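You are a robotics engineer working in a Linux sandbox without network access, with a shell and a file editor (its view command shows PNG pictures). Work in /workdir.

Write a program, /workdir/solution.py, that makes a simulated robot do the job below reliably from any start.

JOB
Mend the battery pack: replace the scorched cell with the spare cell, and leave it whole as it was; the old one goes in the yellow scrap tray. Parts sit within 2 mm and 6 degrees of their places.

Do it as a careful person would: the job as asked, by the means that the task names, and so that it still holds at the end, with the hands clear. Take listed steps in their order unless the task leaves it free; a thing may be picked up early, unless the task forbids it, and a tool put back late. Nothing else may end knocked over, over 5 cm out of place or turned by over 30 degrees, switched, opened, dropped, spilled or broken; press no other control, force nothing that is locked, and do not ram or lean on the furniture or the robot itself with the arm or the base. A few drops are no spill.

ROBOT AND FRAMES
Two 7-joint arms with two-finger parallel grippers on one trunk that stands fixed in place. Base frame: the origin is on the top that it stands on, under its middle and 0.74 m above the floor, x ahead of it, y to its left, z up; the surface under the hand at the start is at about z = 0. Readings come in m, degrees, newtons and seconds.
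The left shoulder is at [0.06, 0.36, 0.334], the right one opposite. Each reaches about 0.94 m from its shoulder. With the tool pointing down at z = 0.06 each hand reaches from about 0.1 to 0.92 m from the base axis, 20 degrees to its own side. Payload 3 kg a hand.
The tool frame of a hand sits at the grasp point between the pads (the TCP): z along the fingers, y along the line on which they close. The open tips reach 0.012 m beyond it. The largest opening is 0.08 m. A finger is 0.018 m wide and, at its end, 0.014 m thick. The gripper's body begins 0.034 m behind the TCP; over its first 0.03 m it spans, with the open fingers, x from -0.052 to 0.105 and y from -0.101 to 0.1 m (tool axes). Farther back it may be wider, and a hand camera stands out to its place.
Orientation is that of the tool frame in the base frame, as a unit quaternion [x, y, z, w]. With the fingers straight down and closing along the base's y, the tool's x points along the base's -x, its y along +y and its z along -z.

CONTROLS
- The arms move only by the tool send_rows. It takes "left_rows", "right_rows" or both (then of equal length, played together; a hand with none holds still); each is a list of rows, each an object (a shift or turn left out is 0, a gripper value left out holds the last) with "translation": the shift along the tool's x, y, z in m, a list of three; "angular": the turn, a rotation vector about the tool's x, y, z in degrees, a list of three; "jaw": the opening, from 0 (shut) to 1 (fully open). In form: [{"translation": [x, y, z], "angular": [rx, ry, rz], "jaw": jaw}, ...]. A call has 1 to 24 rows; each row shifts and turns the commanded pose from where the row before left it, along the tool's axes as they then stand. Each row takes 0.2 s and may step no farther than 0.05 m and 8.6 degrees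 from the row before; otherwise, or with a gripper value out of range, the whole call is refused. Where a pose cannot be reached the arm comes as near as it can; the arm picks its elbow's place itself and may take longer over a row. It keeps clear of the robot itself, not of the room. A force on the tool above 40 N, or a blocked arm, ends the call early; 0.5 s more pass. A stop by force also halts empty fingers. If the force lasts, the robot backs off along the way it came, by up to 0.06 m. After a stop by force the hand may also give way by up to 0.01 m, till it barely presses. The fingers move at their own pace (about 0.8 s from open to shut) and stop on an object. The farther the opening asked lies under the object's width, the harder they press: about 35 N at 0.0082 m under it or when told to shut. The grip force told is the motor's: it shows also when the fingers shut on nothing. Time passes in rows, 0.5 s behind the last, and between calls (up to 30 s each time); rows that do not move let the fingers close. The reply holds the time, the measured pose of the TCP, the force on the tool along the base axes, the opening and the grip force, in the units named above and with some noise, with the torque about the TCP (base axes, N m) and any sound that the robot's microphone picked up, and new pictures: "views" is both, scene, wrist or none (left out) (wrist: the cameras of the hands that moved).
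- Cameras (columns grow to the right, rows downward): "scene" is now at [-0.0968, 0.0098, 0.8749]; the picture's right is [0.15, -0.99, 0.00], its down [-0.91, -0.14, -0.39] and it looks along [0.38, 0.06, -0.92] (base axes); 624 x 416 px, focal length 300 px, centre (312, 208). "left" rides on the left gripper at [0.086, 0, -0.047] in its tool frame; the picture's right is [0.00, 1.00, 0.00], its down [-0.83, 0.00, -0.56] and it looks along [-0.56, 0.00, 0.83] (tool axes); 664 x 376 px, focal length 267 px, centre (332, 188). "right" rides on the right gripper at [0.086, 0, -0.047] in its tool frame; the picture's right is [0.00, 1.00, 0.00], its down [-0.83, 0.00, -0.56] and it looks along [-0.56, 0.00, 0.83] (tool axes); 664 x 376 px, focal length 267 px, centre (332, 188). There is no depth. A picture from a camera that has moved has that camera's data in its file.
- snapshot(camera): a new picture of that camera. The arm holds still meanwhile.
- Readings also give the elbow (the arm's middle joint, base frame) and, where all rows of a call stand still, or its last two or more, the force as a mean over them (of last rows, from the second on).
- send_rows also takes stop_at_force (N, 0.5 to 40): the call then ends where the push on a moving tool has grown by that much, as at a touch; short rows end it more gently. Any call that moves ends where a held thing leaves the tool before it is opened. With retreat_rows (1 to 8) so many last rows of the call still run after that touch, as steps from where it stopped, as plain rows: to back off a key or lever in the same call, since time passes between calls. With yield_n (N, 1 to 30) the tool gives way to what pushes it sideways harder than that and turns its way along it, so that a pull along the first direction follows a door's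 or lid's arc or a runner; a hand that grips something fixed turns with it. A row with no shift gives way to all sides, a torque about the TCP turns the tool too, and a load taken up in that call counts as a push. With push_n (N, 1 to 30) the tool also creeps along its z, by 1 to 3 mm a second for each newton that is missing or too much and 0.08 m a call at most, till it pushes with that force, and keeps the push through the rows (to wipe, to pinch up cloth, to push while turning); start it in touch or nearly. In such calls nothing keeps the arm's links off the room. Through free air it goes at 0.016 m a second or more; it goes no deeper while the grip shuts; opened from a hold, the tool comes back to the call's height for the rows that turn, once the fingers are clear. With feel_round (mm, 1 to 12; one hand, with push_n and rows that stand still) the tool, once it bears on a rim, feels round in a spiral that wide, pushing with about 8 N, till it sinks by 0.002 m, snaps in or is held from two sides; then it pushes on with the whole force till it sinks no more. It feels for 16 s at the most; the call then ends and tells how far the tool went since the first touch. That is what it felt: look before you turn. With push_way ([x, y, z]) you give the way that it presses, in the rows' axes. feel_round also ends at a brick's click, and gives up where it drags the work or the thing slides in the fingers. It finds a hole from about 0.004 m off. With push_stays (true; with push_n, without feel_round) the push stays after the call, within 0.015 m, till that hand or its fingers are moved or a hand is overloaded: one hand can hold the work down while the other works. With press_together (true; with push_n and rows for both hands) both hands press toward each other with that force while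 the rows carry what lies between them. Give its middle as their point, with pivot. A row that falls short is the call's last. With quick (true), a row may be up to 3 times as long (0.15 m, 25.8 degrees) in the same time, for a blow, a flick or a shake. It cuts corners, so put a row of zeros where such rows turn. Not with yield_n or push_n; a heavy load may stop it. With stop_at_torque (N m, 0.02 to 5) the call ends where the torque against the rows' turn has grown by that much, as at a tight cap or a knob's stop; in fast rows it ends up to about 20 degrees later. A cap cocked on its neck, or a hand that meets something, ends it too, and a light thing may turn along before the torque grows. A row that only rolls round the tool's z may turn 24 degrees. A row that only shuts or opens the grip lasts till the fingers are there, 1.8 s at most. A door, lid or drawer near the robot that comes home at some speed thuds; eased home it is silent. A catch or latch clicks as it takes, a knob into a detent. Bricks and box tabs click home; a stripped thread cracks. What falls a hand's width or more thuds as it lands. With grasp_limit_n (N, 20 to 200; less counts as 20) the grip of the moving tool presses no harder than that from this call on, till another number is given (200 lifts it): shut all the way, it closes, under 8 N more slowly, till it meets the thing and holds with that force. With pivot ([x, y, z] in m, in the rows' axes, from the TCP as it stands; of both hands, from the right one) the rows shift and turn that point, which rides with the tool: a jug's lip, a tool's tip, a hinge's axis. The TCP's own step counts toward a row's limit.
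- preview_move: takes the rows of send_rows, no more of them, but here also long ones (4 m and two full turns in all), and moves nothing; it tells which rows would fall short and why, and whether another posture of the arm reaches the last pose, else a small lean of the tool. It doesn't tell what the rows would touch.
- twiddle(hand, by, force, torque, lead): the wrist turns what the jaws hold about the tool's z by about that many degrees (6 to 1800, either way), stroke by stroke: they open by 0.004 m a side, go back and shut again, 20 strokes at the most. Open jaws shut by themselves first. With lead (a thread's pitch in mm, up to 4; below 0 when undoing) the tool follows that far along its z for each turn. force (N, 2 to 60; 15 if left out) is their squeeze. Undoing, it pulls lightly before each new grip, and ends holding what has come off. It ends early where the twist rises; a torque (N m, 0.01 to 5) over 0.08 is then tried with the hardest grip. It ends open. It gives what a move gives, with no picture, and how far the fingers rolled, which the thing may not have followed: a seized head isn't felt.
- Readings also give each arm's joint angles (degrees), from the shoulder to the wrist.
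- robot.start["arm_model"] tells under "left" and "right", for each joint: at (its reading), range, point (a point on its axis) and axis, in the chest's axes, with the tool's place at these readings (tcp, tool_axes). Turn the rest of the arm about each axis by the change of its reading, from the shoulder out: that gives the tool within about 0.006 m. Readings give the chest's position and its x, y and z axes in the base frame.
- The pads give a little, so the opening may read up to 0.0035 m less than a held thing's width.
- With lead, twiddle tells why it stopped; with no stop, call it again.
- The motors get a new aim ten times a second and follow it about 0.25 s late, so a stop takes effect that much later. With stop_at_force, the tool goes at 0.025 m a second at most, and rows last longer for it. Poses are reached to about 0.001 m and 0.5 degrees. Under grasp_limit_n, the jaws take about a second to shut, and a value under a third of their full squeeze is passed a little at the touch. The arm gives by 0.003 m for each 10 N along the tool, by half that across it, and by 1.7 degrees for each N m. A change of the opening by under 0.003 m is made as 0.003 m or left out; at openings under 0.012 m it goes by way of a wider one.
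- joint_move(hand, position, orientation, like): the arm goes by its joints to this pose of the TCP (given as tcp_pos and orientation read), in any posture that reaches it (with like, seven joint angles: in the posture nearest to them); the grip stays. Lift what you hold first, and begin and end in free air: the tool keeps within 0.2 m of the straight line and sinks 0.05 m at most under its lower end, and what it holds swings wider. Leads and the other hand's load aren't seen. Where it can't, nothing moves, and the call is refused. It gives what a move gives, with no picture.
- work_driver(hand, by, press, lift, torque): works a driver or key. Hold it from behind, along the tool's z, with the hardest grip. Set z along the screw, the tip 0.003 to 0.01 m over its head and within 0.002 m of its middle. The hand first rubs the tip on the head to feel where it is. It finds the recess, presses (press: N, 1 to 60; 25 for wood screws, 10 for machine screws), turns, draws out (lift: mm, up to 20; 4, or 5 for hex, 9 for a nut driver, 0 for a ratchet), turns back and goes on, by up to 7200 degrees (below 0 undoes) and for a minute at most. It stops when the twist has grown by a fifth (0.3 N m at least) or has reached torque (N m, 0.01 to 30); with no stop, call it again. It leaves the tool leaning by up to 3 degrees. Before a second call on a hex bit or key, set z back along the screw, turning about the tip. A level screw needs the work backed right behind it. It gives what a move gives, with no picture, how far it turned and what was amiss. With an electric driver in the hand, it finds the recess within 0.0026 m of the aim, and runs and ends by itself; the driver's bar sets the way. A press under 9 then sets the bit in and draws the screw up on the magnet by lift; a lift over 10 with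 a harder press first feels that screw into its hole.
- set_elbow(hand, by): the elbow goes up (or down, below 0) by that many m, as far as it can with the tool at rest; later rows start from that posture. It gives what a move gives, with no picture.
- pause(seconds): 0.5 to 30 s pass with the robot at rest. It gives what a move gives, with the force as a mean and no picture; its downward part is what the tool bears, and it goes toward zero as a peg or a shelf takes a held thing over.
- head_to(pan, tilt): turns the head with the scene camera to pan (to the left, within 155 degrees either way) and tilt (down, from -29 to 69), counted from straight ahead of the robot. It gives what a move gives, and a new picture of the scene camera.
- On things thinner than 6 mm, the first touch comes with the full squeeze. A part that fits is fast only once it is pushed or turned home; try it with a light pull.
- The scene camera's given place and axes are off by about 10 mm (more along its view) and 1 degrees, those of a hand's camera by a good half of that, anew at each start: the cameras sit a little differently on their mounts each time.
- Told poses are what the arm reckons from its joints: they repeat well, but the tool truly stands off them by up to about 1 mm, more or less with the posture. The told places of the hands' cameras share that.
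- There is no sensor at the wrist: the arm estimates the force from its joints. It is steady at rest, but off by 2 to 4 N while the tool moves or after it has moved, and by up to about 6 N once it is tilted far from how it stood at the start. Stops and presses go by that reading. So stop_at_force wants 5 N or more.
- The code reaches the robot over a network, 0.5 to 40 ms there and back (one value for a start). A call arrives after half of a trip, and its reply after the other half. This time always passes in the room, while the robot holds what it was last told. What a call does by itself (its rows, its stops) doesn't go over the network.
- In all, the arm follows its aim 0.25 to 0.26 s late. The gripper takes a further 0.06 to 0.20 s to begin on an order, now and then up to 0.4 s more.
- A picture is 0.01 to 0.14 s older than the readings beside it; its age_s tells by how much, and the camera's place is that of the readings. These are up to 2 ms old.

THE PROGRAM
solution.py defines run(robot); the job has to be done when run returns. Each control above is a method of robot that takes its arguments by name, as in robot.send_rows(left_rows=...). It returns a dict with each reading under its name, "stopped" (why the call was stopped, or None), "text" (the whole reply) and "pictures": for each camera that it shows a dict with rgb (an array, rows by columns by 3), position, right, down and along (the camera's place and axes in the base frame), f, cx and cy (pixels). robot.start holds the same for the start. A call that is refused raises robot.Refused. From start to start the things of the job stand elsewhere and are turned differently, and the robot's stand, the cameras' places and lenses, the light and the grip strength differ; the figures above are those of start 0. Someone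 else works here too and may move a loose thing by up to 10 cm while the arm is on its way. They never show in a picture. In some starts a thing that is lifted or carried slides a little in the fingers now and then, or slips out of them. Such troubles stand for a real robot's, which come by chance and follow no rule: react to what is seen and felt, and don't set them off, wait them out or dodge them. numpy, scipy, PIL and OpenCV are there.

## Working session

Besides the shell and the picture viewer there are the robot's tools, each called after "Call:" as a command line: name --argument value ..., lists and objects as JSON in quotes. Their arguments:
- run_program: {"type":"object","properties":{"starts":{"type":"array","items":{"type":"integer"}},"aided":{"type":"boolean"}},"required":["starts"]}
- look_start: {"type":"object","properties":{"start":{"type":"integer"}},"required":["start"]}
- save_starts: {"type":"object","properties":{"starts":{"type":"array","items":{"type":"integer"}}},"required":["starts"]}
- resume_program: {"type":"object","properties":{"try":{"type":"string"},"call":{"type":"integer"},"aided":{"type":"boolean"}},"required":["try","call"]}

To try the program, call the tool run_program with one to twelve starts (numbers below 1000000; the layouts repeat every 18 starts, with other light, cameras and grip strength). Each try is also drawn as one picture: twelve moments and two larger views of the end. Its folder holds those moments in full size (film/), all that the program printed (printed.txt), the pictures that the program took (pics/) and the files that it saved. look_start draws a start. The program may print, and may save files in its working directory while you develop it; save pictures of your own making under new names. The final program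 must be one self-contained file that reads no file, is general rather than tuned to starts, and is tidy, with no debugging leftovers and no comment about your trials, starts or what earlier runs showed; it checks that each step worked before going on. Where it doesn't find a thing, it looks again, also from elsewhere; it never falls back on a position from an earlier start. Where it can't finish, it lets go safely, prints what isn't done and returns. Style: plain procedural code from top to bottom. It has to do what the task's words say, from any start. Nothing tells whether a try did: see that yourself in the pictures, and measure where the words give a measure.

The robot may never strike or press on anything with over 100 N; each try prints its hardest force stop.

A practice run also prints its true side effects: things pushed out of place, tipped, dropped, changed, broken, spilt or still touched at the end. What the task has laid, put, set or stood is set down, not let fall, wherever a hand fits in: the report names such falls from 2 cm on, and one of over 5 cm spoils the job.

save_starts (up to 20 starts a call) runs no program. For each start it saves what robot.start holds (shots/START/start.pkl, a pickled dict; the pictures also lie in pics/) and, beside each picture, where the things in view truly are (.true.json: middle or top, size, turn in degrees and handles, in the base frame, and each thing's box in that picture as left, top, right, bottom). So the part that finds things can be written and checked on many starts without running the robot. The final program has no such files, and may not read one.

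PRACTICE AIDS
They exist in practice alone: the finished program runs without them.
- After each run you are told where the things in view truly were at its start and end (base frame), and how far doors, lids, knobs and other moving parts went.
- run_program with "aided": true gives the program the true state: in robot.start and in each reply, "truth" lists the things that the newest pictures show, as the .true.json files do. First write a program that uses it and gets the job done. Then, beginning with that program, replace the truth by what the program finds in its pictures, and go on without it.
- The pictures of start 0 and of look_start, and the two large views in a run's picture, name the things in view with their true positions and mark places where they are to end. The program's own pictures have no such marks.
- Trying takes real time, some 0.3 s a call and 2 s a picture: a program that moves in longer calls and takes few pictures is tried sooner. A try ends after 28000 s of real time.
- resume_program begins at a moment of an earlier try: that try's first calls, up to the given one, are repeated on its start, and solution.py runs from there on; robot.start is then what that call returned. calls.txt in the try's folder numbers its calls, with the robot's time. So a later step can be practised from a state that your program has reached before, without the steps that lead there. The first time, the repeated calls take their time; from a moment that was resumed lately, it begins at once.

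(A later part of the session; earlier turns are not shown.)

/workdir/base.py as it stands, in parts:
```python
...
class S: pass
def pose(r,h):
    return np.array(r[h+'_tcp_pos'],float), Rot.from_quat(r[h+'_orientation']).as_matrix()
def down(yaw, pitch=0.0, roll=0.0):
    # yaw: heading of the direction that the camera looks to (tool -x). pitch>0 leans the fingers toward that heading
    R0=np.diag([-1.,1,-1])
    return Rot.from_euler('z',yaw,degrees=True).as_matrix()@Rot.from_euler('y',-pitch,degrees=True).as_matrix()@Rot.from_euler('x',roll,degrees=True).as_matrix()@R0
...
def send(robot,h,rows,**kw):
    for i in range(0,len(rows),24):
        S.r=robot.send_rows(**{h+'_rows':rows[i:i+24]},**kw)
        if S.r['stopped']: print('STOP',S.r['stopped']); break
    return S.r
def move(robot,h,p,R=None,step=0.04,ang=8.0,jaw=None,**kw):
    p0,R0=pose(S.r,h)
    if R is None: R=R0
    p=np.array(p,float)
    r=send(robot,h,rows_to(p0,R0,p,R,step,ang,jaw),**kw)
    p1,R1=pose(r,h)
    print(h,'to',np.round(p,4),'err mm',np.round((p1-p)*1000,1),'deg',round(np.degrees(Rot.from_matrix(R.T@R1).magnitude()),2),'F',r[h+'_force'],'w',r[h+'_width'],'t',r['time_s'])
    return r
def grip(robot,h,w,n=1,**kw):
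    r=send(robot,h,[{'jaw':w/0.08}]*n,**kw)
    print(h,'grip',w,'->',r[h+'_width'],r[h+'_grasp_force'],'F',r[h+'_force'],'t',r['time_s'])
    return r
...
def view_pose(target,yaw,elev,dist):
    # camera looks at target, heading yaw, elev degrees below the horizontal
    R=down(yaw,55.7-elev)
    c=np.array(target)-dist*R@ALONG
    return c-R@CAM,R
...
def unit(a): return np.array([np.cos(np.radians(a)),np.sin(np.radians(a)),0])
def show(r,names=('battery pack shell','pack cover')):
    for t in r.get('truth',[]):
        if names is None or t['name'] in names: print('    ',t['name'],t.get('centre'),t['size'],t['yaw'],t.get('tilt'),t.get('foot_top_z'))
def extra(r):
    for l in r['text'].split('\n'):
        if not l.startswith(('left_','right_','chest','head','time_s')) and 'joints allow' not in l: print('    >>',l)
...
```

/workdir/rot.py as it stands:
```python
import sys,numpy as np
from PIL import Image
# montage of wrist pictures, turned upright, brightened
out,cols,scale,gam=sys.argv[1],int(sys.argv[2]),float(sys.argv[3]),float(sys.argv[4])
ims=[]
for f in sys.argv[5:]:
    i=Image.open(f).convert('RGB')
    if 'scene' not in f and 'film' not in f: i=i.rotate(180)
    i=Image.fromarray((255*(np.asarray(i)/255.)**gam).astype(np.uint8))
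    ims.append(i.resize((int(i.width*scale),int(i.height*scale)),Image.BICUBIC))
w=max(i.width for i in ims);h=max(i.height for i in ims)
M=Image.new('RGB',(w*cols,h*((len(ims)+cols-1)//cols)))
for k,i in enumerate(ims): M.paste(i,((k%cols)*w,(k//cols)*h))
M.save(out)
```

View /workdir/v/a.png

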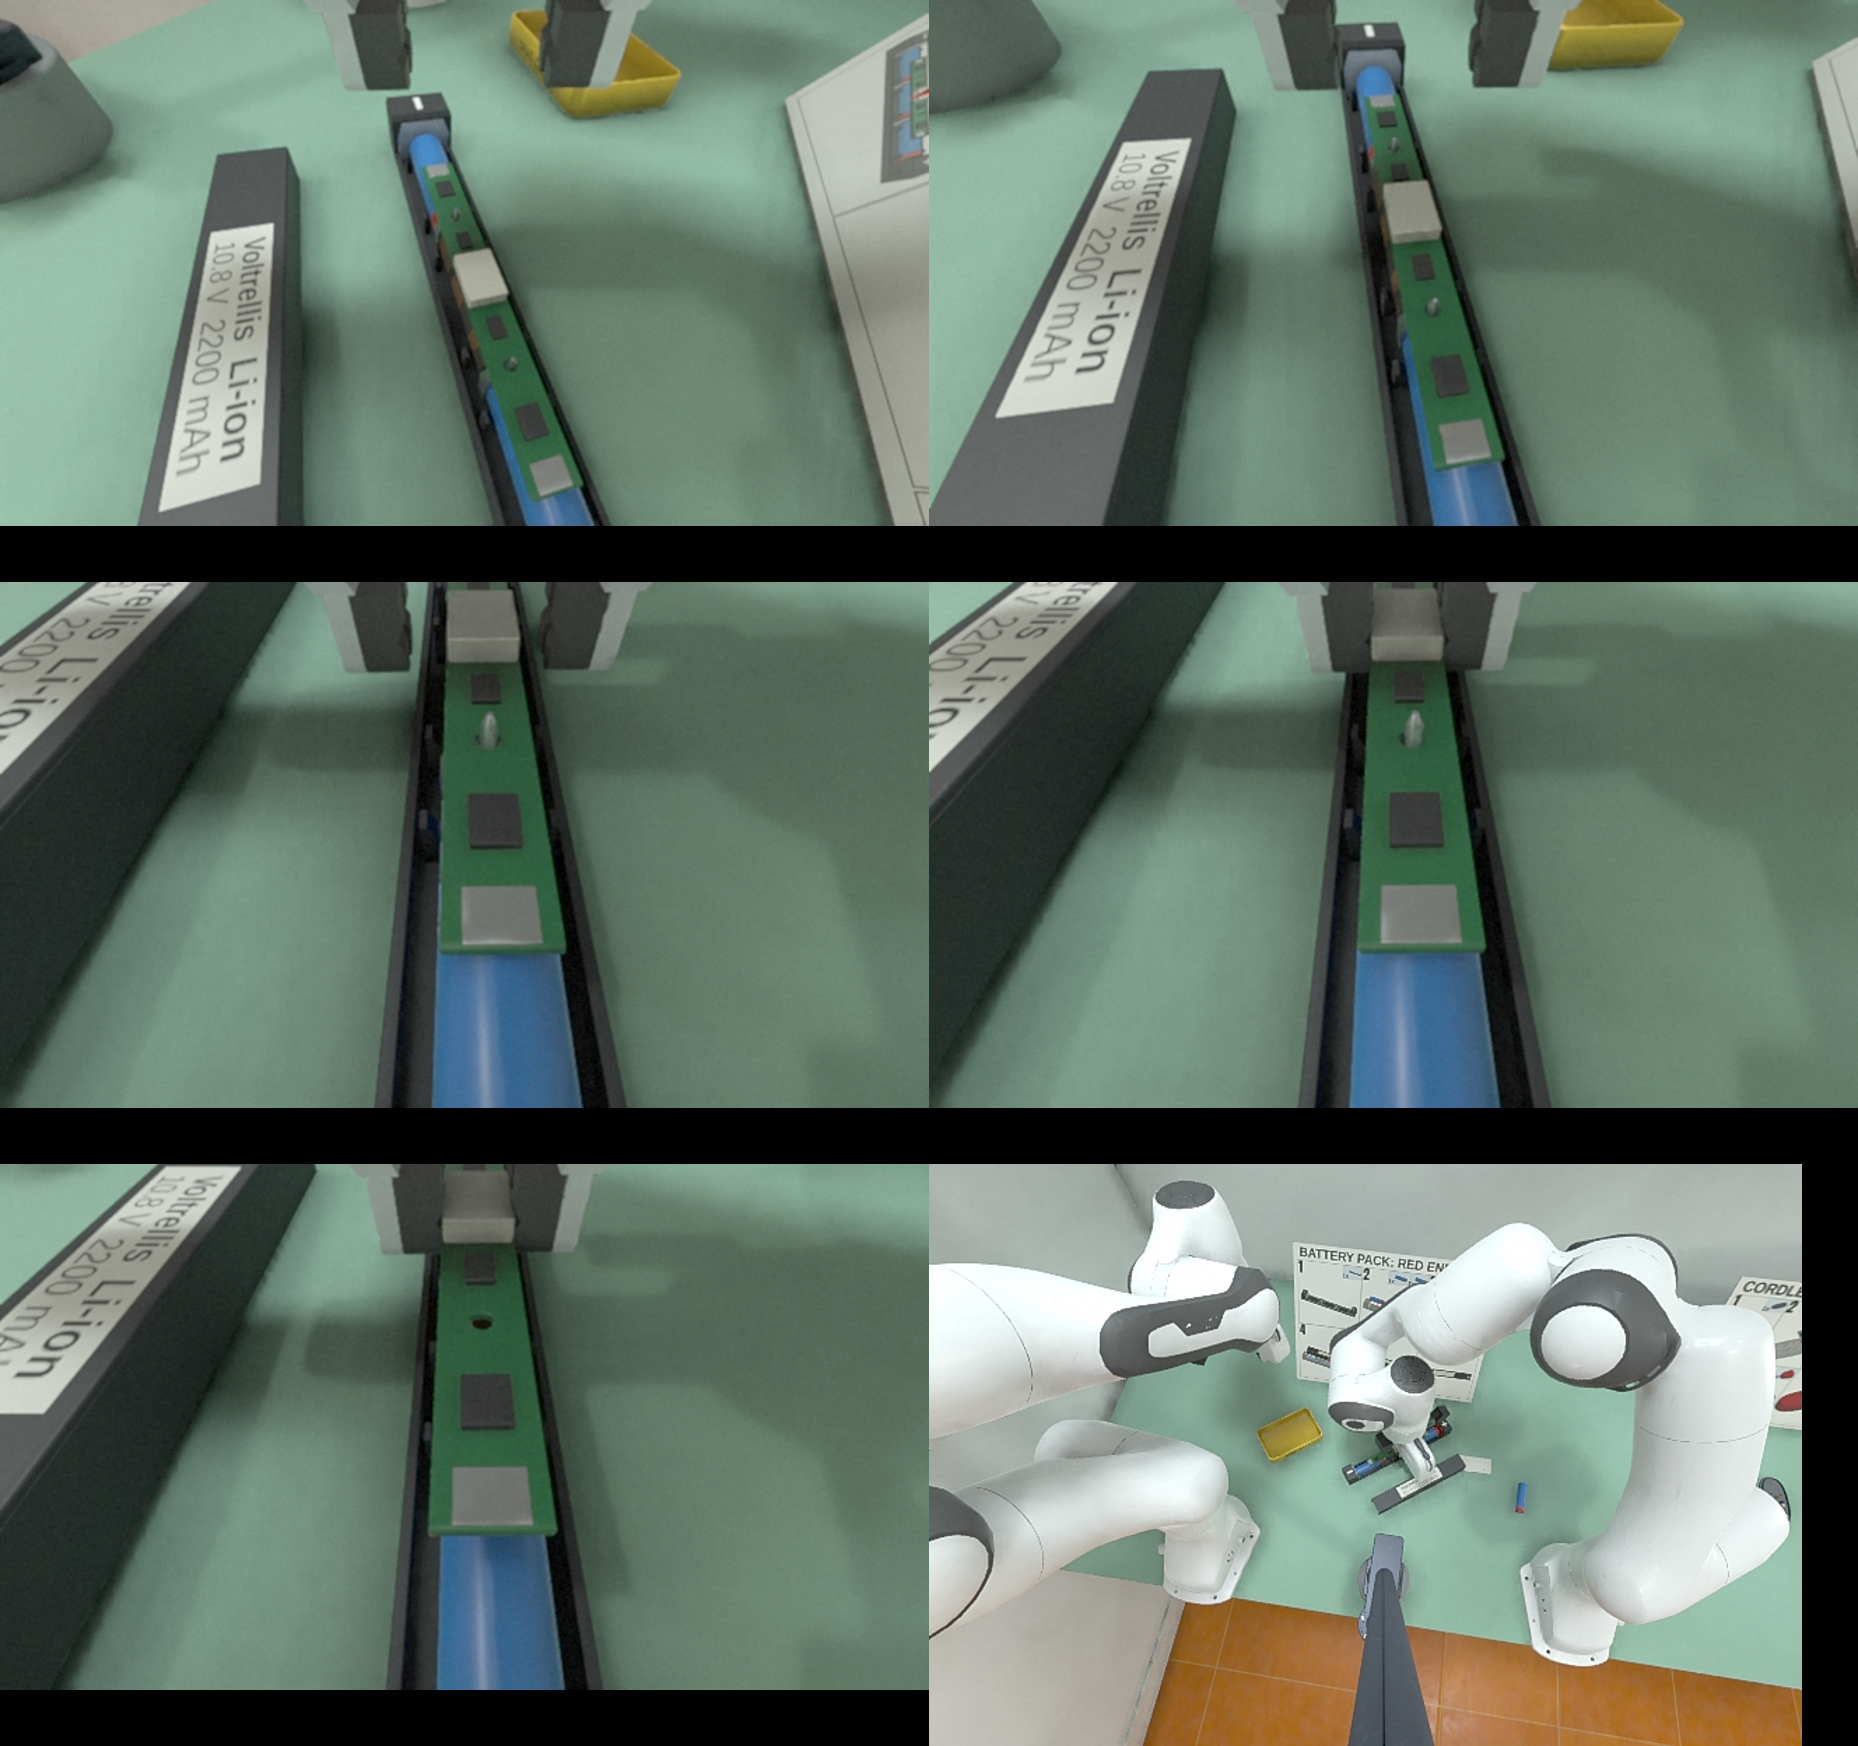

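```bash
cd /workdir; cat >> base.py <<'E'
def rot(ax,t):
    x,y,z=ax; K=np.array([[0,-z,y],[z,0,-x],[-y,x,0]])
    return np.eye(3)+np.sin(t)*K+(1-np.cos(t))*K@K
def load_arms(start):
    S.arm={}
    o=np.array(start['chest position']); A=np.array(start['chest axes']).T
    for h in ('left','right'):
        m=start['arm_model'][h]
        ax=np.array(m['axis'])@A.T
        Rt=Rot.from_matrix(A@np.array(m['tool_axes']).T).as_matrix()
        S.arm[h]=dict(at=np.array(m['at']),lim=np.array(m['range']),pt=np.array(m['point'])@A.T+o,ax=ax/np.linalg.norm(ax,axis=1)[:,None],tcp=A@np.array(m['tcp'])+o,R=Rt)
def fk(h,q):
    m=S.arm[h]; R=np.eye(3); t=np.zeros(3); P=[];A=[]
    for i in range(7):
        P.append(R@m['pt'][i]+t); A.append(R@m['ax'][i])
        Q=rot(m['ax'][i],np.radians(q[i]-m['at'][i]))
        t=R@(m['pt'][i]-Q@m['pt'][i])+t; R=R@Q
    return R@m['tcp']+t,R@m['R'],np.array(P),np.array(A)
def ik(h,p,R,q0=None,j3=0.0):
    m=S.arm[h]
    if q0 is None:
        d=p-m['pt'][0]; az=np.degrees(np.arctan2(d[1],d[0])); s=m['ax'][0][2]
        hd=np.degrees(np.arctan2(R[1,1],R[0,1]))-90
        j7=-s*(hd-az); j7=(j7+225)%360-225
        q0=np.array([s*az-j3,25,j3,140,0,15,j7])
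    q=np.array(q0,float); q[2]=j3; free=[0,1,3,4,5,6]
    for it in range(60):
        pp,RR,P,A=fk(h,q)
        e=np.r_[p-pp,0.3*Rot.from_matrix(R@RR.T).as_rotvec()]
        if np.linalg.norm(e)<1e-5: break
        J=np.vstack([np.cross(A,pp-P).T,0.3*A.T])[:,free]
        dq=np.degrees(np.linalg.solve(J.T@J+1e-5*np.eye(6),J.T@e))
        q[free]+=dq*min(1,20/np.abs(dq).max())
    else: return q,-99
    return q,min((q-m['lim'][:,0]).min(),(m['lim'][:,1]-q).min())
def jmove(robot,h,p,R,j3=0.0):
    p=np.array(p,float)
    q,mg=ik(h,p,R,j3=j3)
    r=S.r=robot.joint_move(hand=h,position=p.tolist(),orientation=Rot.from_matrix(R).as_quat().tolist(),like=q.tolist())
    p1,R1=pose(r,h)
    print(h,'jmove',np.round(p,4),'err mm',np.round((p1-p)*1000,1),'deg',round(np.degrees(Rot.from_matrix(R.T@R1).magnitude()),2),'like',np.round(q),'got',np.round(r[h+'_joint angles']),'t',r['time_s']); extra(r)
    return r
E
sed -i "s/'w',r\[h+'_width'\],'t',r\['time_s'\])/'w',r[h+'_width'],'t',r['time_s'],'q',np.round(r[h+'_joint angles'])); extra(r)/" base.py
cat > t1.py <<'E'
from base import *
import pickle,json
np.set_printoptions(suppress=True,linewidth=200)
s=pickle.load(open('shots/0/start.pkl','rb')); load_arms(s)
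print(fk('left',[61.9, 23.6, -13.2, 151.5, -48.7, -7.5, 46.1])[0],[0.2813, 0.0081, 0.0257])
print(fk('right',[48.2, 20.8, -2.5, 148.0, 60.2, 17.5, -139.6])[0],[0.3547, -0.0905, 0.0219])
print(fk('right',[0,0,0,0,0,0,0]))
for r in (0.2,0.22,0.25,0.28,0.3,0.33,0.36,0.4,0.45,0.5,0.6,0.7):
    for z in (0.02,0.12,0.25):
        q,m=ik('right',np.array([0.06+r,-0.36,z]),down(0)); print(r,z,np.round(q),round(m))
E
python3 t1.py
```

```text
[0.28140422 0.00840739 0.02590945] [0.2813, 0.0081, 0.0257]
[ 0.35455045 -0.08993464  0.02245373] [0.3547, -0.0905, 0.0219]
(array([-0.02795588, -0.35996503,  1.24121032]), array([[ 0.99999982, -0.00057087,  0.00018642],
       [ 0.00057087,  0.99999984,  0.00000933],
       [-0.00018642, -0.00000922,  0.99999998]]), array([[ 0.059844  , -0.359876  ,  0.3341    ],
       [ 0.059844  , -0.359876  ,  0.3341    ],
       [ 0.05983036, -0.35984245,  0.65017372],
       [ 0.14239846, -0.35982668,  0.65015957],
       [ 0.05999871, -0.35992011,  1.03419392],
       [ 0.05999871, -0.35992011,  1.03419392],
       [-0.02797452, -0.35996596,  1.14121032]]), array([[ 0.        ,  0.        ,  1.        ],
       [-0.00041373,  0.99999991,  0.        ],
       [ 0.00013336, -0.00000716,  0.99999999],
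       [-0.0004273 ,  0.99999991, -0.00000699],
       [ 0.00017365, -0.00002357,  0.99999998],
       [-0.00055514,  0.99999985, -0.00000922],
       [ 0.00018642,  0.00000933,  0.99999998]]))
0.2 0.02 [ -0.  16.   0. 184.  -0. -20.  -0.] -10
0.2 0.12 [ -0. -39.   0. 192.  -0.  27.  -0.] -18
0.2 0.25 [ -0. -73.   0. 182.  -0.  71.  -0.] -8
0.22 0.02 [ -0.  15.   0. 181.  -0. -16.  -0.] -7
0.22 0.12 [ -0. -32.   0. 188.  -0.  24.  -0.] -14
0.22 0.25 [ -0. -65.   0. 180.  -0.  65.  -0.] -6
0.25 0.02 [ -0.  14.   0. 177.  -0. -12.  -0.] -3
0.25 0.12 [ -0. -24.   0. 183.  -0.  21.  -0.] -9
0.25 0.25 [ -0. -54.   0. 176.  -0.  59.  -0.] -2
0.28 0.02 [ -0.  15.   0. 173.  -0.  -8.  -0.] 1
0.28 0.12 [ -0. -17.   0. 178.  -0.  20.  -0.] -4
0.28 0.25 [ -0. -46.   0. 171.  -0.  54.  -0.] 3
0.3 0.02 [ -0.  15.   0. 170.  -0.  -5.  -0.] 4
0.3 0.12 [ -0. -14.   0. 174.  -0.  20.  -0.] 0
0.3 0.25 [ -0. -40.   0. 168.  -0.  52.  -0.] 6
0.33 0.02 [ -0.  17.   0. 165.  -0.  -2.  -0.] 9
0.33 0.12 [ -0.  -9.   0. 169.  -0.  20.  -0.] 5
0.33 0.25 [ -0. -33.   0. 164.  -0.  49.  -0.] 10
0.36 0.02 [ -0.  18.   0. 160.  -0.   2.  -0.] 14
0.36 0.12 [ -0.  -5.   0. 163.  -0.  21.  -0.] 11
0.36 0.25 [ -0. -27.   0. 159.  -0.  48.  -0.] 15
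0.4 0.02 [ -0.  21.   0. 153.  -0.   6.  -0.] 21
0.4 0.12 [ -0.   1.   0. 156.  -0.  23.  -0.] 18
0.4 0.25 [ -0. -19.   0. 152.  -0.  47.  -0.] 22
0.45 0.02 [ -0.  24.   0. 144.  -0.  11.  -0.] 30
0.45 0.12 [ -0.   7.   0. 147.  -0.  26.  -0.] 27
0.45 0.25 [ -0. -10.   0. 143.  -0.  47.  -0.] 31
0.5 0.02 [ -0.  29.   0. 135.  -0.  16.  -0.] 39
0.5 0.12 [ -0.  13.   0. 138.  -0.  29.  -0.] 36
0.5 0.25 [ -0.  -2.   0. 134.  -0.  48.  -0.] 40
0.6 0.02 [ -0.  39.   0. 114.  -0.  27.  -0.] 60
0.6 0.12 [ -0.  26.   0. 116.  -0.  37.  -0.] 58
0.6 0.25 [ -0.  14.   0. 113.  -0.  53.  -0.] 61
0.7 0.02 [-0. 52.  0. 88. -0. 41. -0.] 47
0.7 0.12 [-0. 41.  0. 90. -0. 49. -0.] 58
0.7 0.25 [-0. 31.  0. 87. -0. 62. -0.] 68
```

```bash
cd /workdir; cat > main.py <<'E'
def run(robot):
    S.r=robot.start; load_arms(robot.start) if 'arm_model' in robot.start else None
    print(robot.start.keys())
    c=np.array([0.283,0.0055,0.0]); a=-53; u=unit(a); v=unit(a+90)
    h='right'
    R=down(a+180)
    move(robot,h,c+0.15*Z,down(a+120),jaw=0.4)
    jmove(robot,h,c+0.12*Z,R)
    for k in range(3):
        r=send(robot,h,[{}]*5); print(np.round(r[h+'_joint angles']))
    move(robot,h,c+0.05*Z,R,views='wrist')
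    move(robot,h,c+0.031*Z,R,step=0.01)
    grip(robot,h,0.0,grasp_limit_n=20)
    move(robot,h,c+0.045*Z,R,step=0.005)
    move(robot,h,c+0.055*Z+0.06*v,R)
    move(robot,h,c+0.0105*Z+0.06*v,R,step=0.01,stop_at_force=5)
    grip(robot,h,0.03)
    r=move(robot,h,c+0.07*Z+0.06*v,R,views='wrist'); show(r,None)
    p,Rv=view_pose(c+0.02*Z,a+90,65,0.125); jmove(robot,h,p,Rv); robot.snapshot(camera=h)
    jmove(robot,h,c+0.07*Z,R); robot.snapshot(camera=h)
    move(robot,h,c+0.0205*Z,R,step=0.01,views='wrist')
    grip(robot,h,0.0,grasp_limit_n=30,views='wrist')
    for k in range(6):
        r=send(robot,h,[{'translation':(R.T@Z*0.002).tolist()}]+[{}]*2); print(k,r[h+'_tcp_pos'],r[h+'_force'],r[h+'_ft_torque'],np.round(r[h+'_joint angles'])); extra(r)
    r=move(robot,h,c+0.05*Z,R,step=0.01,views='wrist'); show(r,None); extra(r)
E
cat base.py main.py > solution.py
```

```text
(no output)
```

Call:
resume_program --try "runs/006_start0" --call 39 --aided true

```text
start 0: the program ran to its end; ended at 85 s after 26 calls; force stops 1, the hardest at 40 N; side effects: pk dead is still touched; picture: runs/008_start0/film.png
truly, at the start (base frame, m): battery pack shell middle [0.283, 0.005, 0.016], turned -53.0 degrees; spare cell middle [0.214, -0.267, 0.009], turned 174.0 degrees; pack cover middle [0.283, 0.005, 0.02], turned -53.0 degrees; scrap top [0.285, 0.25, 0.004], turned -52.0 degrees; leaflet middle [0.532, 0.058, 0.133], turned -91.0 degrees; spare cell rest middle [0.278, -0.165, 0.003], turned -90.0 degrees; yellow scrap tray middle [0.285, 0.25, 0.013], turned -52.0 degrees
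truly, at the end (base frame, m): battery pack shell middle [0.283, 0.005, 0.016], turned -53.0 degrees; lithium cell middle [0.239, 0.063, 0.012], turned -53.0 degrees; spare cell middle [0.214, -0.267, 0.009], turned 174.0 degrees; lithium cell middle [0.326, -0.052, 0.012], turned -53.0 degrees; protection board middle [0.331, 0.042, 0.004], turned -53.0 degrees; pack cover middle [0.212, -0.049, 0.014], turned -53.0 degrees; scorched cell middle [0.283, 0.006, 0.041], turned -53.0 degrees; scrap top [0.285, 0.25, 0.004], turned -52.0 degrees; spare cell rest middle [0.278, -0.165, 0.003], turned -90.0 degrees; leaflet middle [0.532, 0.058, 0.133], turned -91.0 degrees; yellow scrap tray middle [0.285, 0.25, 0.013], turned -52.0 degrees
140.   7.  32.  14.] t 71.9
    >> stops so far: 1, the hardest at 40 N
right jmove [0.283  0.0055 0.07  ] err mm [ 0.  -0.1  0.1] deg 0.26 like [ 59.  13.   0. 150.  -0.  16. -68.] got [ 56.  13.   3. 150.  -2.  17. -67.] t 74.6
    >> stops so far: 1, the hardest at 40 N
right to [0.283  0.0055 0.0205] err mm [0.1 0.3 0.2] deg 0.49 F [1.7, 0.3, -0.9] w 0.03 t 76.1 q [ 56.  23.   1. 148.  -4.   9. -65.]
    >> stops so far: 1, the hardest at 40 N
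right grip 0.0 -> 0.0169 24.1 F [2.1, -1.2, -0.8] t 77.3
0 [0.2831, 0.0055, 0.0223] [2.2, -0.4, -1.6] [0.03, 0.32, -0.11] [ 56.  22.   2. 148.  -4.   9. -65.]
    >> stops so far: 1, the hardest at 40 N
1 [0.283, 0.0056, 0.024] [2.3, -0.5, -2.1] [-0.1, 0.33, -0.23] [ 56.  22.   2. 148.  -4.   9. -65.]
    >> stops so far: 1, the hardest at 40 N
2 [0.2828, 0.0055, 0.0262] [1.7, -0.6, -2.6] [-0.05, 0.2, -0.21] [ 56.  22.   2. 149.  -4.   9. -65.]
    >> stops so far: 1, the hardest at 40 N
3 [0.2827, 0.0056, 0.0287] [2.3, -0.6, -2.7] [-0.06, 0.33, -0.24] [ 56.  21.   2. 149.  -4.  10. -65.]
    >> stops so far: 1, the hardest at 40 N
4 [0.2828, 0.0054, 0.0304] [1.8, -1.4, -2.2] [0.07, 0.18, -0.15] [ 56.  21.   2. 149.  -4.  10. -65.]
    >> stops so far: 1, the hardest at 40 N
5 [0.283, 0.0053, 0.0322] [1.6, -1.1, -2.3] [0.04, 0.06, -0.15] [ 56.  20.   2. 149.  -4.  10. -65.]
    >> stops so far: 1, the hardest at 40 N
right to [0.283  0.0055 0.05  ] err mm [0.2 0.  0.2] deg 0.46 F [2.1, 0.0, -1.7] w 0.0169 t 85.0 q [ 55.  17.   3. 149.  -4.  14. -66.]
    >> stops so far: 1, the hardest at 40 N
     battery pack shell [0.283, 0.005, 0.016] [0.26, 0.034, 0.031] -53.0 0 [0.0, 0.031]
     lithium cell [0.239, 0.063, 0.012] [0.064, 0.018, 0.018] -53.0 2 [0.003, 0.022]
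     spare cell [0.214, -0.267, 0.009] [0.064, 0.018, 0.018] 174.0 0 [0.0, 0.018]
     lithium cell [0.326, -0.052, 0.012] [0.064, 0.018, 0.018] -53.0 4 [0.002, 0.022]
     protection board [0.331, 0.042, 0.004] [0.15, 0.016, 0.007] -53.0 0 [0.0, 0.007]
     pack cover [0.212, -0.049, 0.014] [0.215, 0.034, 0.023] -53.0 1 [0.0, 0.027]
     scorched cell [0.283, 0.006, 0.041] [0.064, 0.018, 0.018] -53.0 11 [0.031, 0.052]
     scrap None [0.124, 0.079] -52.0 None None
     spare cell rest [0.278, -0.165, 0.003] [0.076, 0.036, 0.007] -90.0 0 [0.0, 0.007]
     leaflet [0.532, 0.058, 0.133] [0.42, 0.193, 0.265] -91.0 0 [0.0, 0.265]
     yellow scrap tray [0.285, 0.25, 0.013] [0.13, 0.085, 0.025] -52.0 0 [0.0, 0.025]
    >> stops so far: 1, the hardest at 40 N
```

```bash
cd /workdir; D=$(ls -d runs/* | tail -1); head -32 $D/printed.txt;  python3 rot.py v/a.png 2 1.4 0.7 $(ls $D/pics/*.png | tail -6)
```

```text
dict_keys(['stopped', 'text', 'time_s', 'left_tcp_pos', 'left_orientation', 'left_force', 'left_ft_torque', 'left_width', 'left_grasp_force', 'left_joint angles', 'left_elbow', 'right_tcp_pos', 'right_orientation', 'right_force', 'right_ft_torque', 'right_width', 'right_grasp_force', 'right_joint angles', 'right_elbow', 'chest position', 'chest axes', 'head pan, tilt', 'taken', 'truth', 'pictures', 'arm_model'])
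right to [0.283  0.0055 0.15  ] err mm [-13.9   6.2 -17.5] deg 10.03 F [0.5, -0.5, -1.2] w 0.0317 t 49.7 q [  47.   22.   19.  121.  163.  -33. -161.]
    >> right hand out of reach, approached as far as the arm can: row 4 (row 4: joint 5, 6 at its end (1 is at the shoulder); short by 0.007 m and 3.0 degrees)
right jmove [0.283  0.0055 0.12  ] err mm [ 0.  -0.2  0. ] deg 0.14 like [ 59.   4.   0. 151.  -0.  24. -68.] got [ 58.   4.   1. 151.   0.  24. -68.] t 54.3
[ 58.   4.   1. 151.   0.  24. -68.]
[ 58.   4.   1. 151.   0.  24. -68.]
[ 58.   4.   1. 151.   0.  24. -68.]
right to [0.283  0.0055 0.05  ] err mm [0.3 0.2 0.5] deg 0.14 F [0.9, 0.3, -1.1] w 0.0317 t 59.8 q [ 57.  17.   1. 150.  -1.  13. -68.]
right to [0.283  0.0055 0.031 ] err mm [ 0.  -0.5 -0.6] deg 0.14 F [0.3, 0.2, -0.1] w 0.0317 t 60.8 q [ 57.  21.   1. 149.  -2.  10. -67.]
right grip 0.0 -> 0.015 21.3 F [0.4, 0.3, -0.7] t 62.5
right to [0.283  0.0055 0.045 ] err mm [-0.3  0.   0.4] deg 0.53 F [2.7, -0.5, -2.2] w 0.015 t 63.6 q [ 58.  18.   1. 149.  -2.  13. -66.]
right to [0.3309 0.0416 0.055 ] err mm [0.2 0.5 0.3] deg 0.21 F [1.4, 1.0, -1.6] w 0.015 t 64.6 q [ 54.  22.   2. 139.  -2.  19. -70.]
STOP stopped in row 5 (right hand): the force on the tool passed its limit at 40 N (the readings are from after the stop); the commanded pose is now the measured one
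right to [0.3309 0.0416 0.0105] err mm [-0.1 -0.   2. ] deg 0.3 F [1.0, 1.4, -0.2] w 0.015 t 67.1 q [ 54.  29.   2. 138.  -3.  14. -69.]
    >> stops so far: 1, the hardest at 40 N
    >> stopped in row 5 (right hand): the force on the tool passed its limit at 40 N (the readings are from after the stop); the commanded pose is now the measured one
right grip 0.03 -> 0.03 0.0 F [0.8, 1.2, -0.1] t 68.2
right to [0.3309 0.0416 0.07  ] err mm [-0.5 -0.1  0.2] deg 0.36 F [1.0, -0.4, -3.2] w 0.03 t 69.2 q [ 53.  19.   3. 140.  -2.  21. -70.]
    >> stops so far: 1, the hardest at 40 N
     battery pack shell [0.283, 0.005, 0.016] [0.26, 0.034, 0.031] -53.0 0 [0.0, 0.031]
     lithium cell [0.24, 0.063, 0.012] [0.064, 0.018, 0.018] -53.0 3 [0.003, 0.022]
     spare cell [0.214, -0.267, 0.009] [0.064, 0.018, 0.018] 174.0 0 [0.0, 0.018]
     lithium cell [0.326, -0.052, 0.012] [0.064, 0.018, 0.018] -53.0 4 [0.002, 0.022]
     protection board [0.331, 0.042, 0.004] [0.15, 0.016, 0.007] -53.0 0 [0.0, 0.007]
     pack cover [0.212, -0.049, 0.014] [0.215, 0.034, 0.023] -53.0 1 [0.0, 0.027]
     scorched cell [0.283, 0.006, 0.012] [0.064, 0.018, 0.018] -53.0 3 [0.003, 0.022]
     scrap None [0.124, 0.079] -52.0 None None
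     leaflet [0.532, 0.058, 0.133] [0.42, 0.193, 0.265] -91.0 0 [0.0, 0.265]
     yellow scrap tray [0.285, 0.25, 0.013] [0.13, 0.085, 0.025] -52.0 0 [0.0, 0.025]
     spare cell rest [0.278, -0.165, 0.003] [0.076, 0.036, 0.007] -90.0 0 [0.0, 0.007]
right jmove [0.3025 0.0202 0.073 ] err mm [-0.2 -0.2 -0.2] deg 0.22 like [ 57.  17.   0. 140.   6.  32.  15.] got [ 58.  17.  -1. 140.   7.  32.  14.] t 71.9
    >> stops so far: 1, the hardest at 40 N
```

View /workdir/v/a.png

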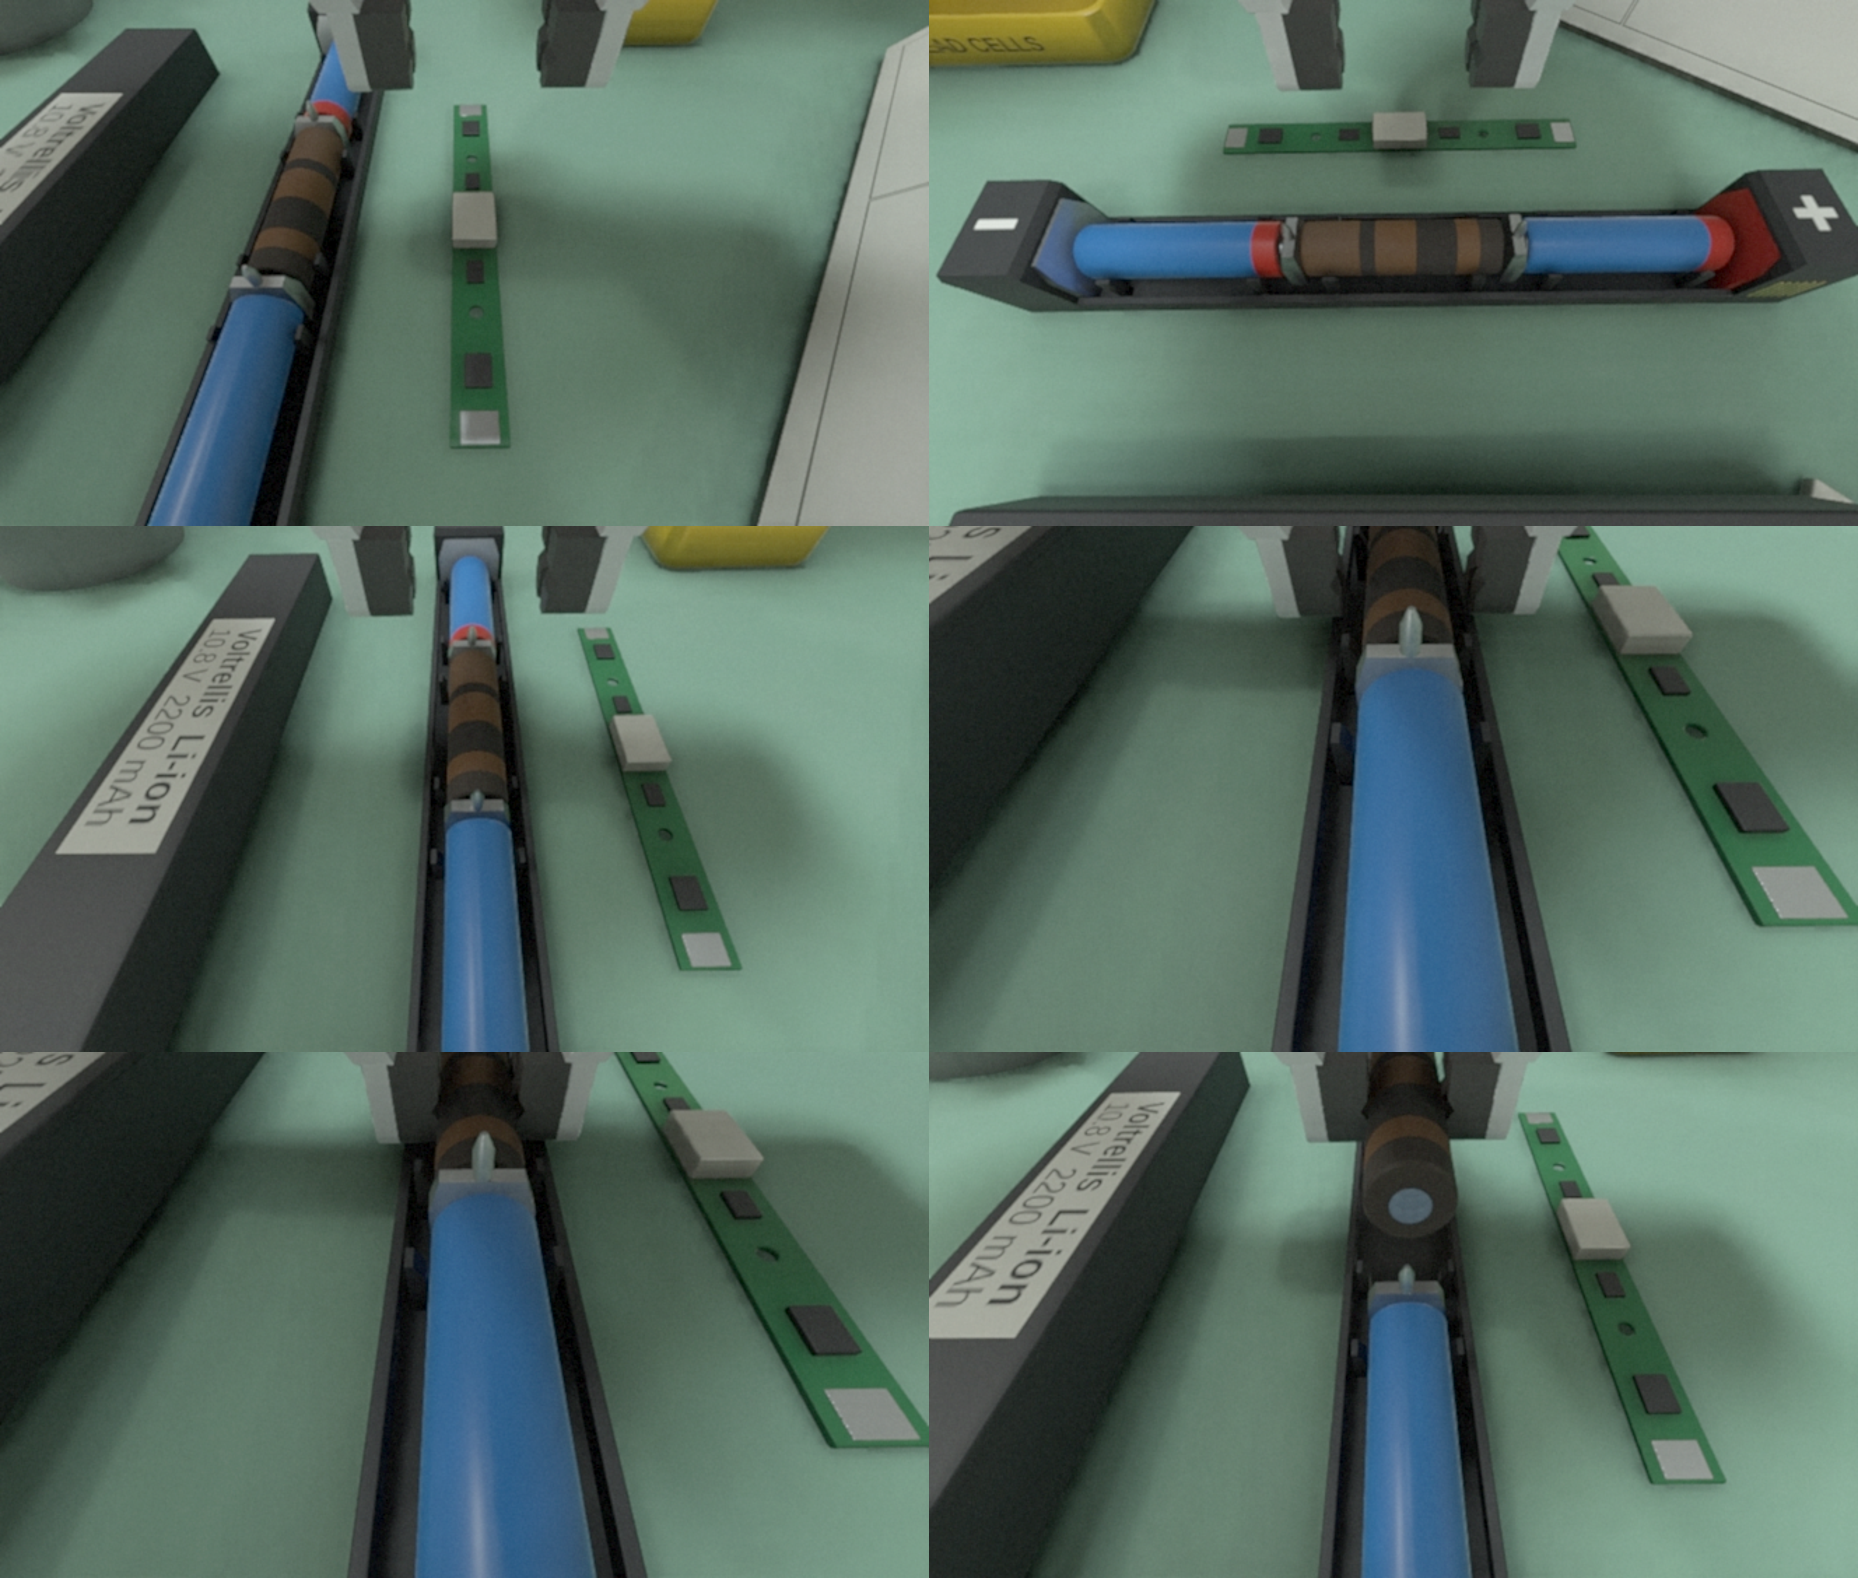

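```bash
cd /workdir; cat >> base.py <<'E'
def ik5(h,p,R,j5,q0=None):
    m=S.arm[h]
    if q0 is None:
        q0,_=ik(h,p,R)
    q=np.array(q0,float); free=[0,1,2,3,5,6]
    for tgt in np.linspace(q[4],j5,int(abs(j5-q[4])/15)+2)[1:]:
        q[6]-=tgt-q[4] if False else 0
        q[4]=tgt
        for it in range(60):
            pp,RR,P,A=fk(h,q)
            e=np.r_[p-pp,0.3*Rot.from_matrix(R@RR.T).as_rotvec()]
            if np.linalg.norm(e)<1e-5: break
            J=np.vstack([np.cross(A,pp-P).T,0.3*A.T])[:,free]
            dq=np.degrees(np.linalg.solve(J.T@J+1e-5*np.eye(6),J.T@e))
            q[free]+=dq*min(1,15/np.abs(dq).max())
        else: return q,-99
    return q,min((q-m['lim'][:,0]).min(),(m['lim'][:,1]-q).min())
def jq(robot,h,q):
    p,R,_,_=fk(h,q)
    r=S.r=robot.joint_move(hand=h,position=p.tolist(),orientation=Rot.from_matrix(R).as_quat().tolist(),like=list(map(float,q)))
    return r
E
cat > main.py <<'E'
import json
def run(robot):
    S.r=robot.start; load_arms(robot.start)
    rng=np.random.default_rng(int(robot.start['left_tcp_pos'][0]*1e4))
    park={h:ik(h,np.array([0.40,s*0.36,0.40]),down(0))[0] for h,s in (('left',1),('right',-1))}
    for h in park: jq(robot,h,park[h])
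    robot.snapshot(camera='scene')
    out=[]
    for k in range(45):
        A,B=('left','right') if rng.random()<0.5 else ('right','left')
        a=rng.uniform(-135,-45); u=unit(a)
        c=np.array([rng.uniform(0.2,0.29),rng.uniform(-0.05,0.05),0.11])
        sg={'right':1,'left':-1}
        hd={'right':a+180,'left':a}
        cfg={}
        for h,off in ((A,0.04),(B,0.15)):
            flip=rng.random()<0.2
            R=down(hd[h]-sg[h]*180*flip,rng.uniform(-5,20)*(-1 if flip else 1))
            p=c+sg[h]*off*u
            cfg[h]=(p,R)+ik5(h,p,R,rng.uniform(-70,70) if rng.random()<0.7 else 0)
        if min(cfg[A][3],cfg[B][3])<3 or max(abs(cfg[A][2][2]),abs(cfg[B][2][2]))>100: continue
        try:
            jq(robot,B,ik(B,cfg[B][0]+0.1*Z+np.array([0.05,-sg[B]*0.1,0]),cfg[B][1])[0]) if False else None
            jq(robot,A,cfg[A][2]); jq(robot,B,cfg[B][2])
            rows=[{'translation':(cfg[B][1].T@u*-sg[B]*0.008).tolist()}]*24
            r=S.r=robot.send_rows(**{B+'_rows':rows})
            msg=[l for l in r['text'].split('\n') if 'out of reach' in l]
            out.append(dict(ql=r['left_joint angles'],qr=r['right_joint angles'],msg=msg,mover=B,stopped=r['stopped']))
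            print(k,B,round(np.linalg.norm(pose(r,'left')[0]-pose(r,'right')[0]),3),r['left_joint angles'],r['right_joint angles'],msg,r['stopped'])
            S.r=robot.send_rows(**{B+'_rows':[{'translation':(cfg[B][1].T@u*sg[B]*0.02).tolist()}]*3})
        except robot.Refused as e:
            print(k,'refused',e)
        for h in (B,A):
            try: jq(robot,h,park[h])
            except robot.Refused as e: print('park refused',e)
    json.dump(out,open('coll.json','w'))
E
cat base.py main.py > solution.py
```

```text
(no output)
```

Call:
run_program --starts '[13,5]'

```text
start 13: the program ran to its end; ended at 157 s after 55 calls; force stops 5, the hardest at 50 N; side effects: none; picture: runs/009_start13/film.png
truly, at the start (base frame, m): battery pack shell middle [0.201, 0.1, 0.016], turned -102.0 degrees; spare cell middle [0.181, -0.101, 0.009], turned 155.0 degrees; pack cover middle [0.201, 0.1, 0.02], turned -102.0 degrees; scrap top [0.382, 0.089, 0.004], turned 146.0 degrees; leaflet middle [0.616, 0.066, 0.133], turned -92.0 degrees; yellow scrap tray middle [0.382, 0.089, 0.013], turned 146.0 degrees; spare cell rest middle [0.278, -0.115, 0.003], turned -90.0 degrees
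truly, at the end (base frame, m): battery pack shell middle [0.201, 0.1, 0.016], turned -102.0 degrees; spare cell middle [0.181, -0.101, 0.009], turned 155.0 degrees; pack cover middle [0.201, 0.1, 0.02], turned -102.0 degrees; scrap top [0.382, 0.089, 0.004], turned 146.0 degrees; cell rest middle [0.268, -0.52, 0.003], turned -90.0 degrees
9 left 0.069 [-38.3, 21.6, 79.0, 158.8, 2.3, 17.3, -93.7] [103.0, 6.1, -40.0, 164.1, -2.5, -4.7, 17.6] [] stopped in row 19 (left hand): the force on the tool passed its limit at 49 N (the readings are from after the stop) (hand on the other arm); the commanded pose is now the measured one
11 left 0.078 [1.6, 0.0, 59.7, 162.0, 14.5, 16.6, -85.4] [153.0, 12.6, -78.2, 172.8, -4.5, -15.3, 34.7] [] stopped in row 18 (left hand): the force on the tool passed its limit at 50 N (the readings are from after the stop) (hand on the other arm); the commanded pose is now the measured one
12 left 0.088 [77.1, 3.7, -13.1, 157.3, 34.9, 13.5, -72.1] [76.0, -6.6, -19.6, 172.5, 5.2, 6.5, -25.9] ['left hand out of reach, approached as far as the arm can: row 18 (row 18: the arm would meet the other arm; short by 0.008 m and 0.0 degrees)'] stopped in row 18 (left hand): the force on the tool passed its limit at 45 N (the readings are from after the stop) (hand on the other arm); the commanded pose is now the measured one
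16 left 0.109 [4.3, 0.0, 57.8, 159.5, -5.5, 22.3, -44.7] [0.2, -22.7, 78.7, 166.7, 51.7, 29.1, -38.2] ['left hand out of reach, approached as far as the arm can: row 11 (row 11: the arm would meet the other arm; short by 0.005 m and 0.0 degrees)'] None
20 right 0.099 [136.1, -21.2, -88.0, 162.2, -49.6, 28.7, 29.9] [-0.5, 4.8, 55.9, 158.8, 4.8, 15.6, -64.7] ['right hand out of reach, approached as far as the arm can: row 14 (row 14: the arm would meet the other arm; short by 0.008 m and 0.0 degrees)'] None
33 right 0.104 [-22.7, 7.0, 84.4, 159.2, -17.7, 22.7, 25.7] [20.2, -1.7, 34.3, 162.7, 6.2, 18.5, -78.7] ['right hand out of reach, approached as far as the arm can: row 12 (row 12: the arm would meet the other arm; short by 0.006 m and 0.0 degrees)'] None
36 refused it found no way there; nothing moved
42 left 0.081 [140.2, -34.9, -103.6, 156.7, -49.3, 22.7, -47.8] [0.0, -2.1, 65.2, 166.8, 1.4, 5.7, 13.2] [] stopped in row 18 (left hand): the force on the tool passed its limit at 46 N (the readings are from after the stop) (hand on the other arm); the commanded pose is now the measured one
43 right 0.085 [20.7, 9.1, 41.5, 161.8, 19.1, -6.4, -32.0] [-3.4, -1.1, 54.8, 163.6, 12.3, 15.6, -66.5] [] stopped in row 17 (left hand): the force on the tool passed its limit at 42 N (the readings are from after the stop) (hand on the other arm); the commanded pose is now the measured one

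start 5: the program ran to its end; ended at 222 s after 75 calls; force stops 10, the hardest at 50 N; side effects: none; picture: runs/009_start5/film.png
truly, at the start (base frame, m): battery pack shell middle [0.197, 0.001, 0.016], turned -111.0 degrees; spare cell middle [0.162, -0.201, 0.009], turned -158.0 degrees; pack cover middle [0.197, 0.001, 0.02], turned -111.0 degrees; scrap top [0.314, 0.262, 0.004], turned -92.0 degrees; leaflet middle [0.587, -0.042, 0.133], turned -78.0 degrees; yellow scrap tray middle [0.314, 0.262, 0.013], turned -92.0 degrees
truly, at the end (base frame, m): battery pack shell middle [0.197, 0.001, 0.016], turned -111.0 degrees; spare cell middle [0.162, -0.201, 0.009], turned -158.0 degrees; pack cover middle [0.197, 0.001, 0.02], turned -111.0 degrees; scrap top [0.314, 0.262, 0.004], turned -92.0 degrees; yellow scrap tray middle [0.314, 0.262, 0.013], turned -92.0 degrees; spare cell rest middle [0.278, -0.215, 0.003], turned -90.0 degrees
5, -50.7, 161.0, 9.3, 17.5, -58.6] ['right hand out of reach, approached as far as the arm can: row 18 (row 18: the arm would meet the other arm; short by 0.008 m and 0.0 degrees)'] stopped in row 18 (right hand): the force on the tool passed its limit at 46 N (the readings are from after the stop) (hand on the other arm); the commanded pose is now the measured one
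16 right 0.104 [-3.0, -6.7, 67.0, 164.0, 18.5, 19.8, -1.7] [-26.1, 24.6, 72.0, 149.1, -47.8, 32.0, -44.6] ['right hand out of reach, approached as far as the arm can: row 12 (row 12: the arm would meet the other arm; short by 0.004 m and 0.0 degrees)'] None
18 left 0.108 [105.0, -5.3, -50.6, 163.9, -18.5, 22.1, -46.4] [-10.3, -14.7, 87.2, 161.6, 39.2, 23.5, -21.5] ['left hand out of reach, approached as far as the arm can: row 11 (row 11: the arm would meet the other arm; short by 0.004 m and 0.0 degrees)'] None
25 right 0.1 [146.8, 5.4, -60.0, 167.4, 58.1, -10.6, -197.1] [137.8, -21.5, -95.0, 161.6, -5.5, 16.6, -86.1] [] stopped in row 16 (right hand): the force on the tool passed its limit at 46 N (the readings are from after the stop) (hand on the other arm); the commanded pose is now the measured one
32 left 0.08 [-36.6, 55.0, 76.9, 150.7, -71.3, 38.3, -29.6] [42.0, -6.5, 23.7, 174.0, -0.4, 2.5, 16.0] [] stopped in row 18 (right hand): the force on the tool passed its limit at 44 N (the readings are from after the stop) (hand on the other arm); the commanded pose is now the measured one
40 left 0.079 [-31.1, 16.0, 76.5, 158.3, 9.9, 15.8, -92.9] [52.7, 1.1, 6.6, 163.7, -8.3, 6.3, 15.8] [] stopped in row 18 (right hand): the force on the tool passed its limit at 49 N (the readings are from after the stop) (hand on the other arm); the commanded pose is now the measured one
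41 right 0.086 [3.7, -11.7, 67.2, 169.8, 42.8, 13.7, -20.4] [-25.7, 35.3, 70.0, 148.5, -46.2, 24.3, -46.4] ['right hand out of reach, approached as far as the arm can: row 18 (row 18: the arm would meet the other arm; short by 0.008 m and 0.0 degrees)'] stopped in row 18 (left hand): the force on the tool passed its limit at 50 N (the readings are from after the stop) (hand on the other arm); the commanded pose is now the measured one
42 right 0.071 [124.2, 2.2, -61.8, 167.5, -12.0, -1.8, 21.1] [143.0, -21.3, -98.0, 162.5, 1.1, 11.2, -83.5] [] stopped in row 19 (left hand): the force on the tool passed its limit at 44 N (the readings are from after the stop) (hand on the other arm); the commanded pose is now the measured one
```

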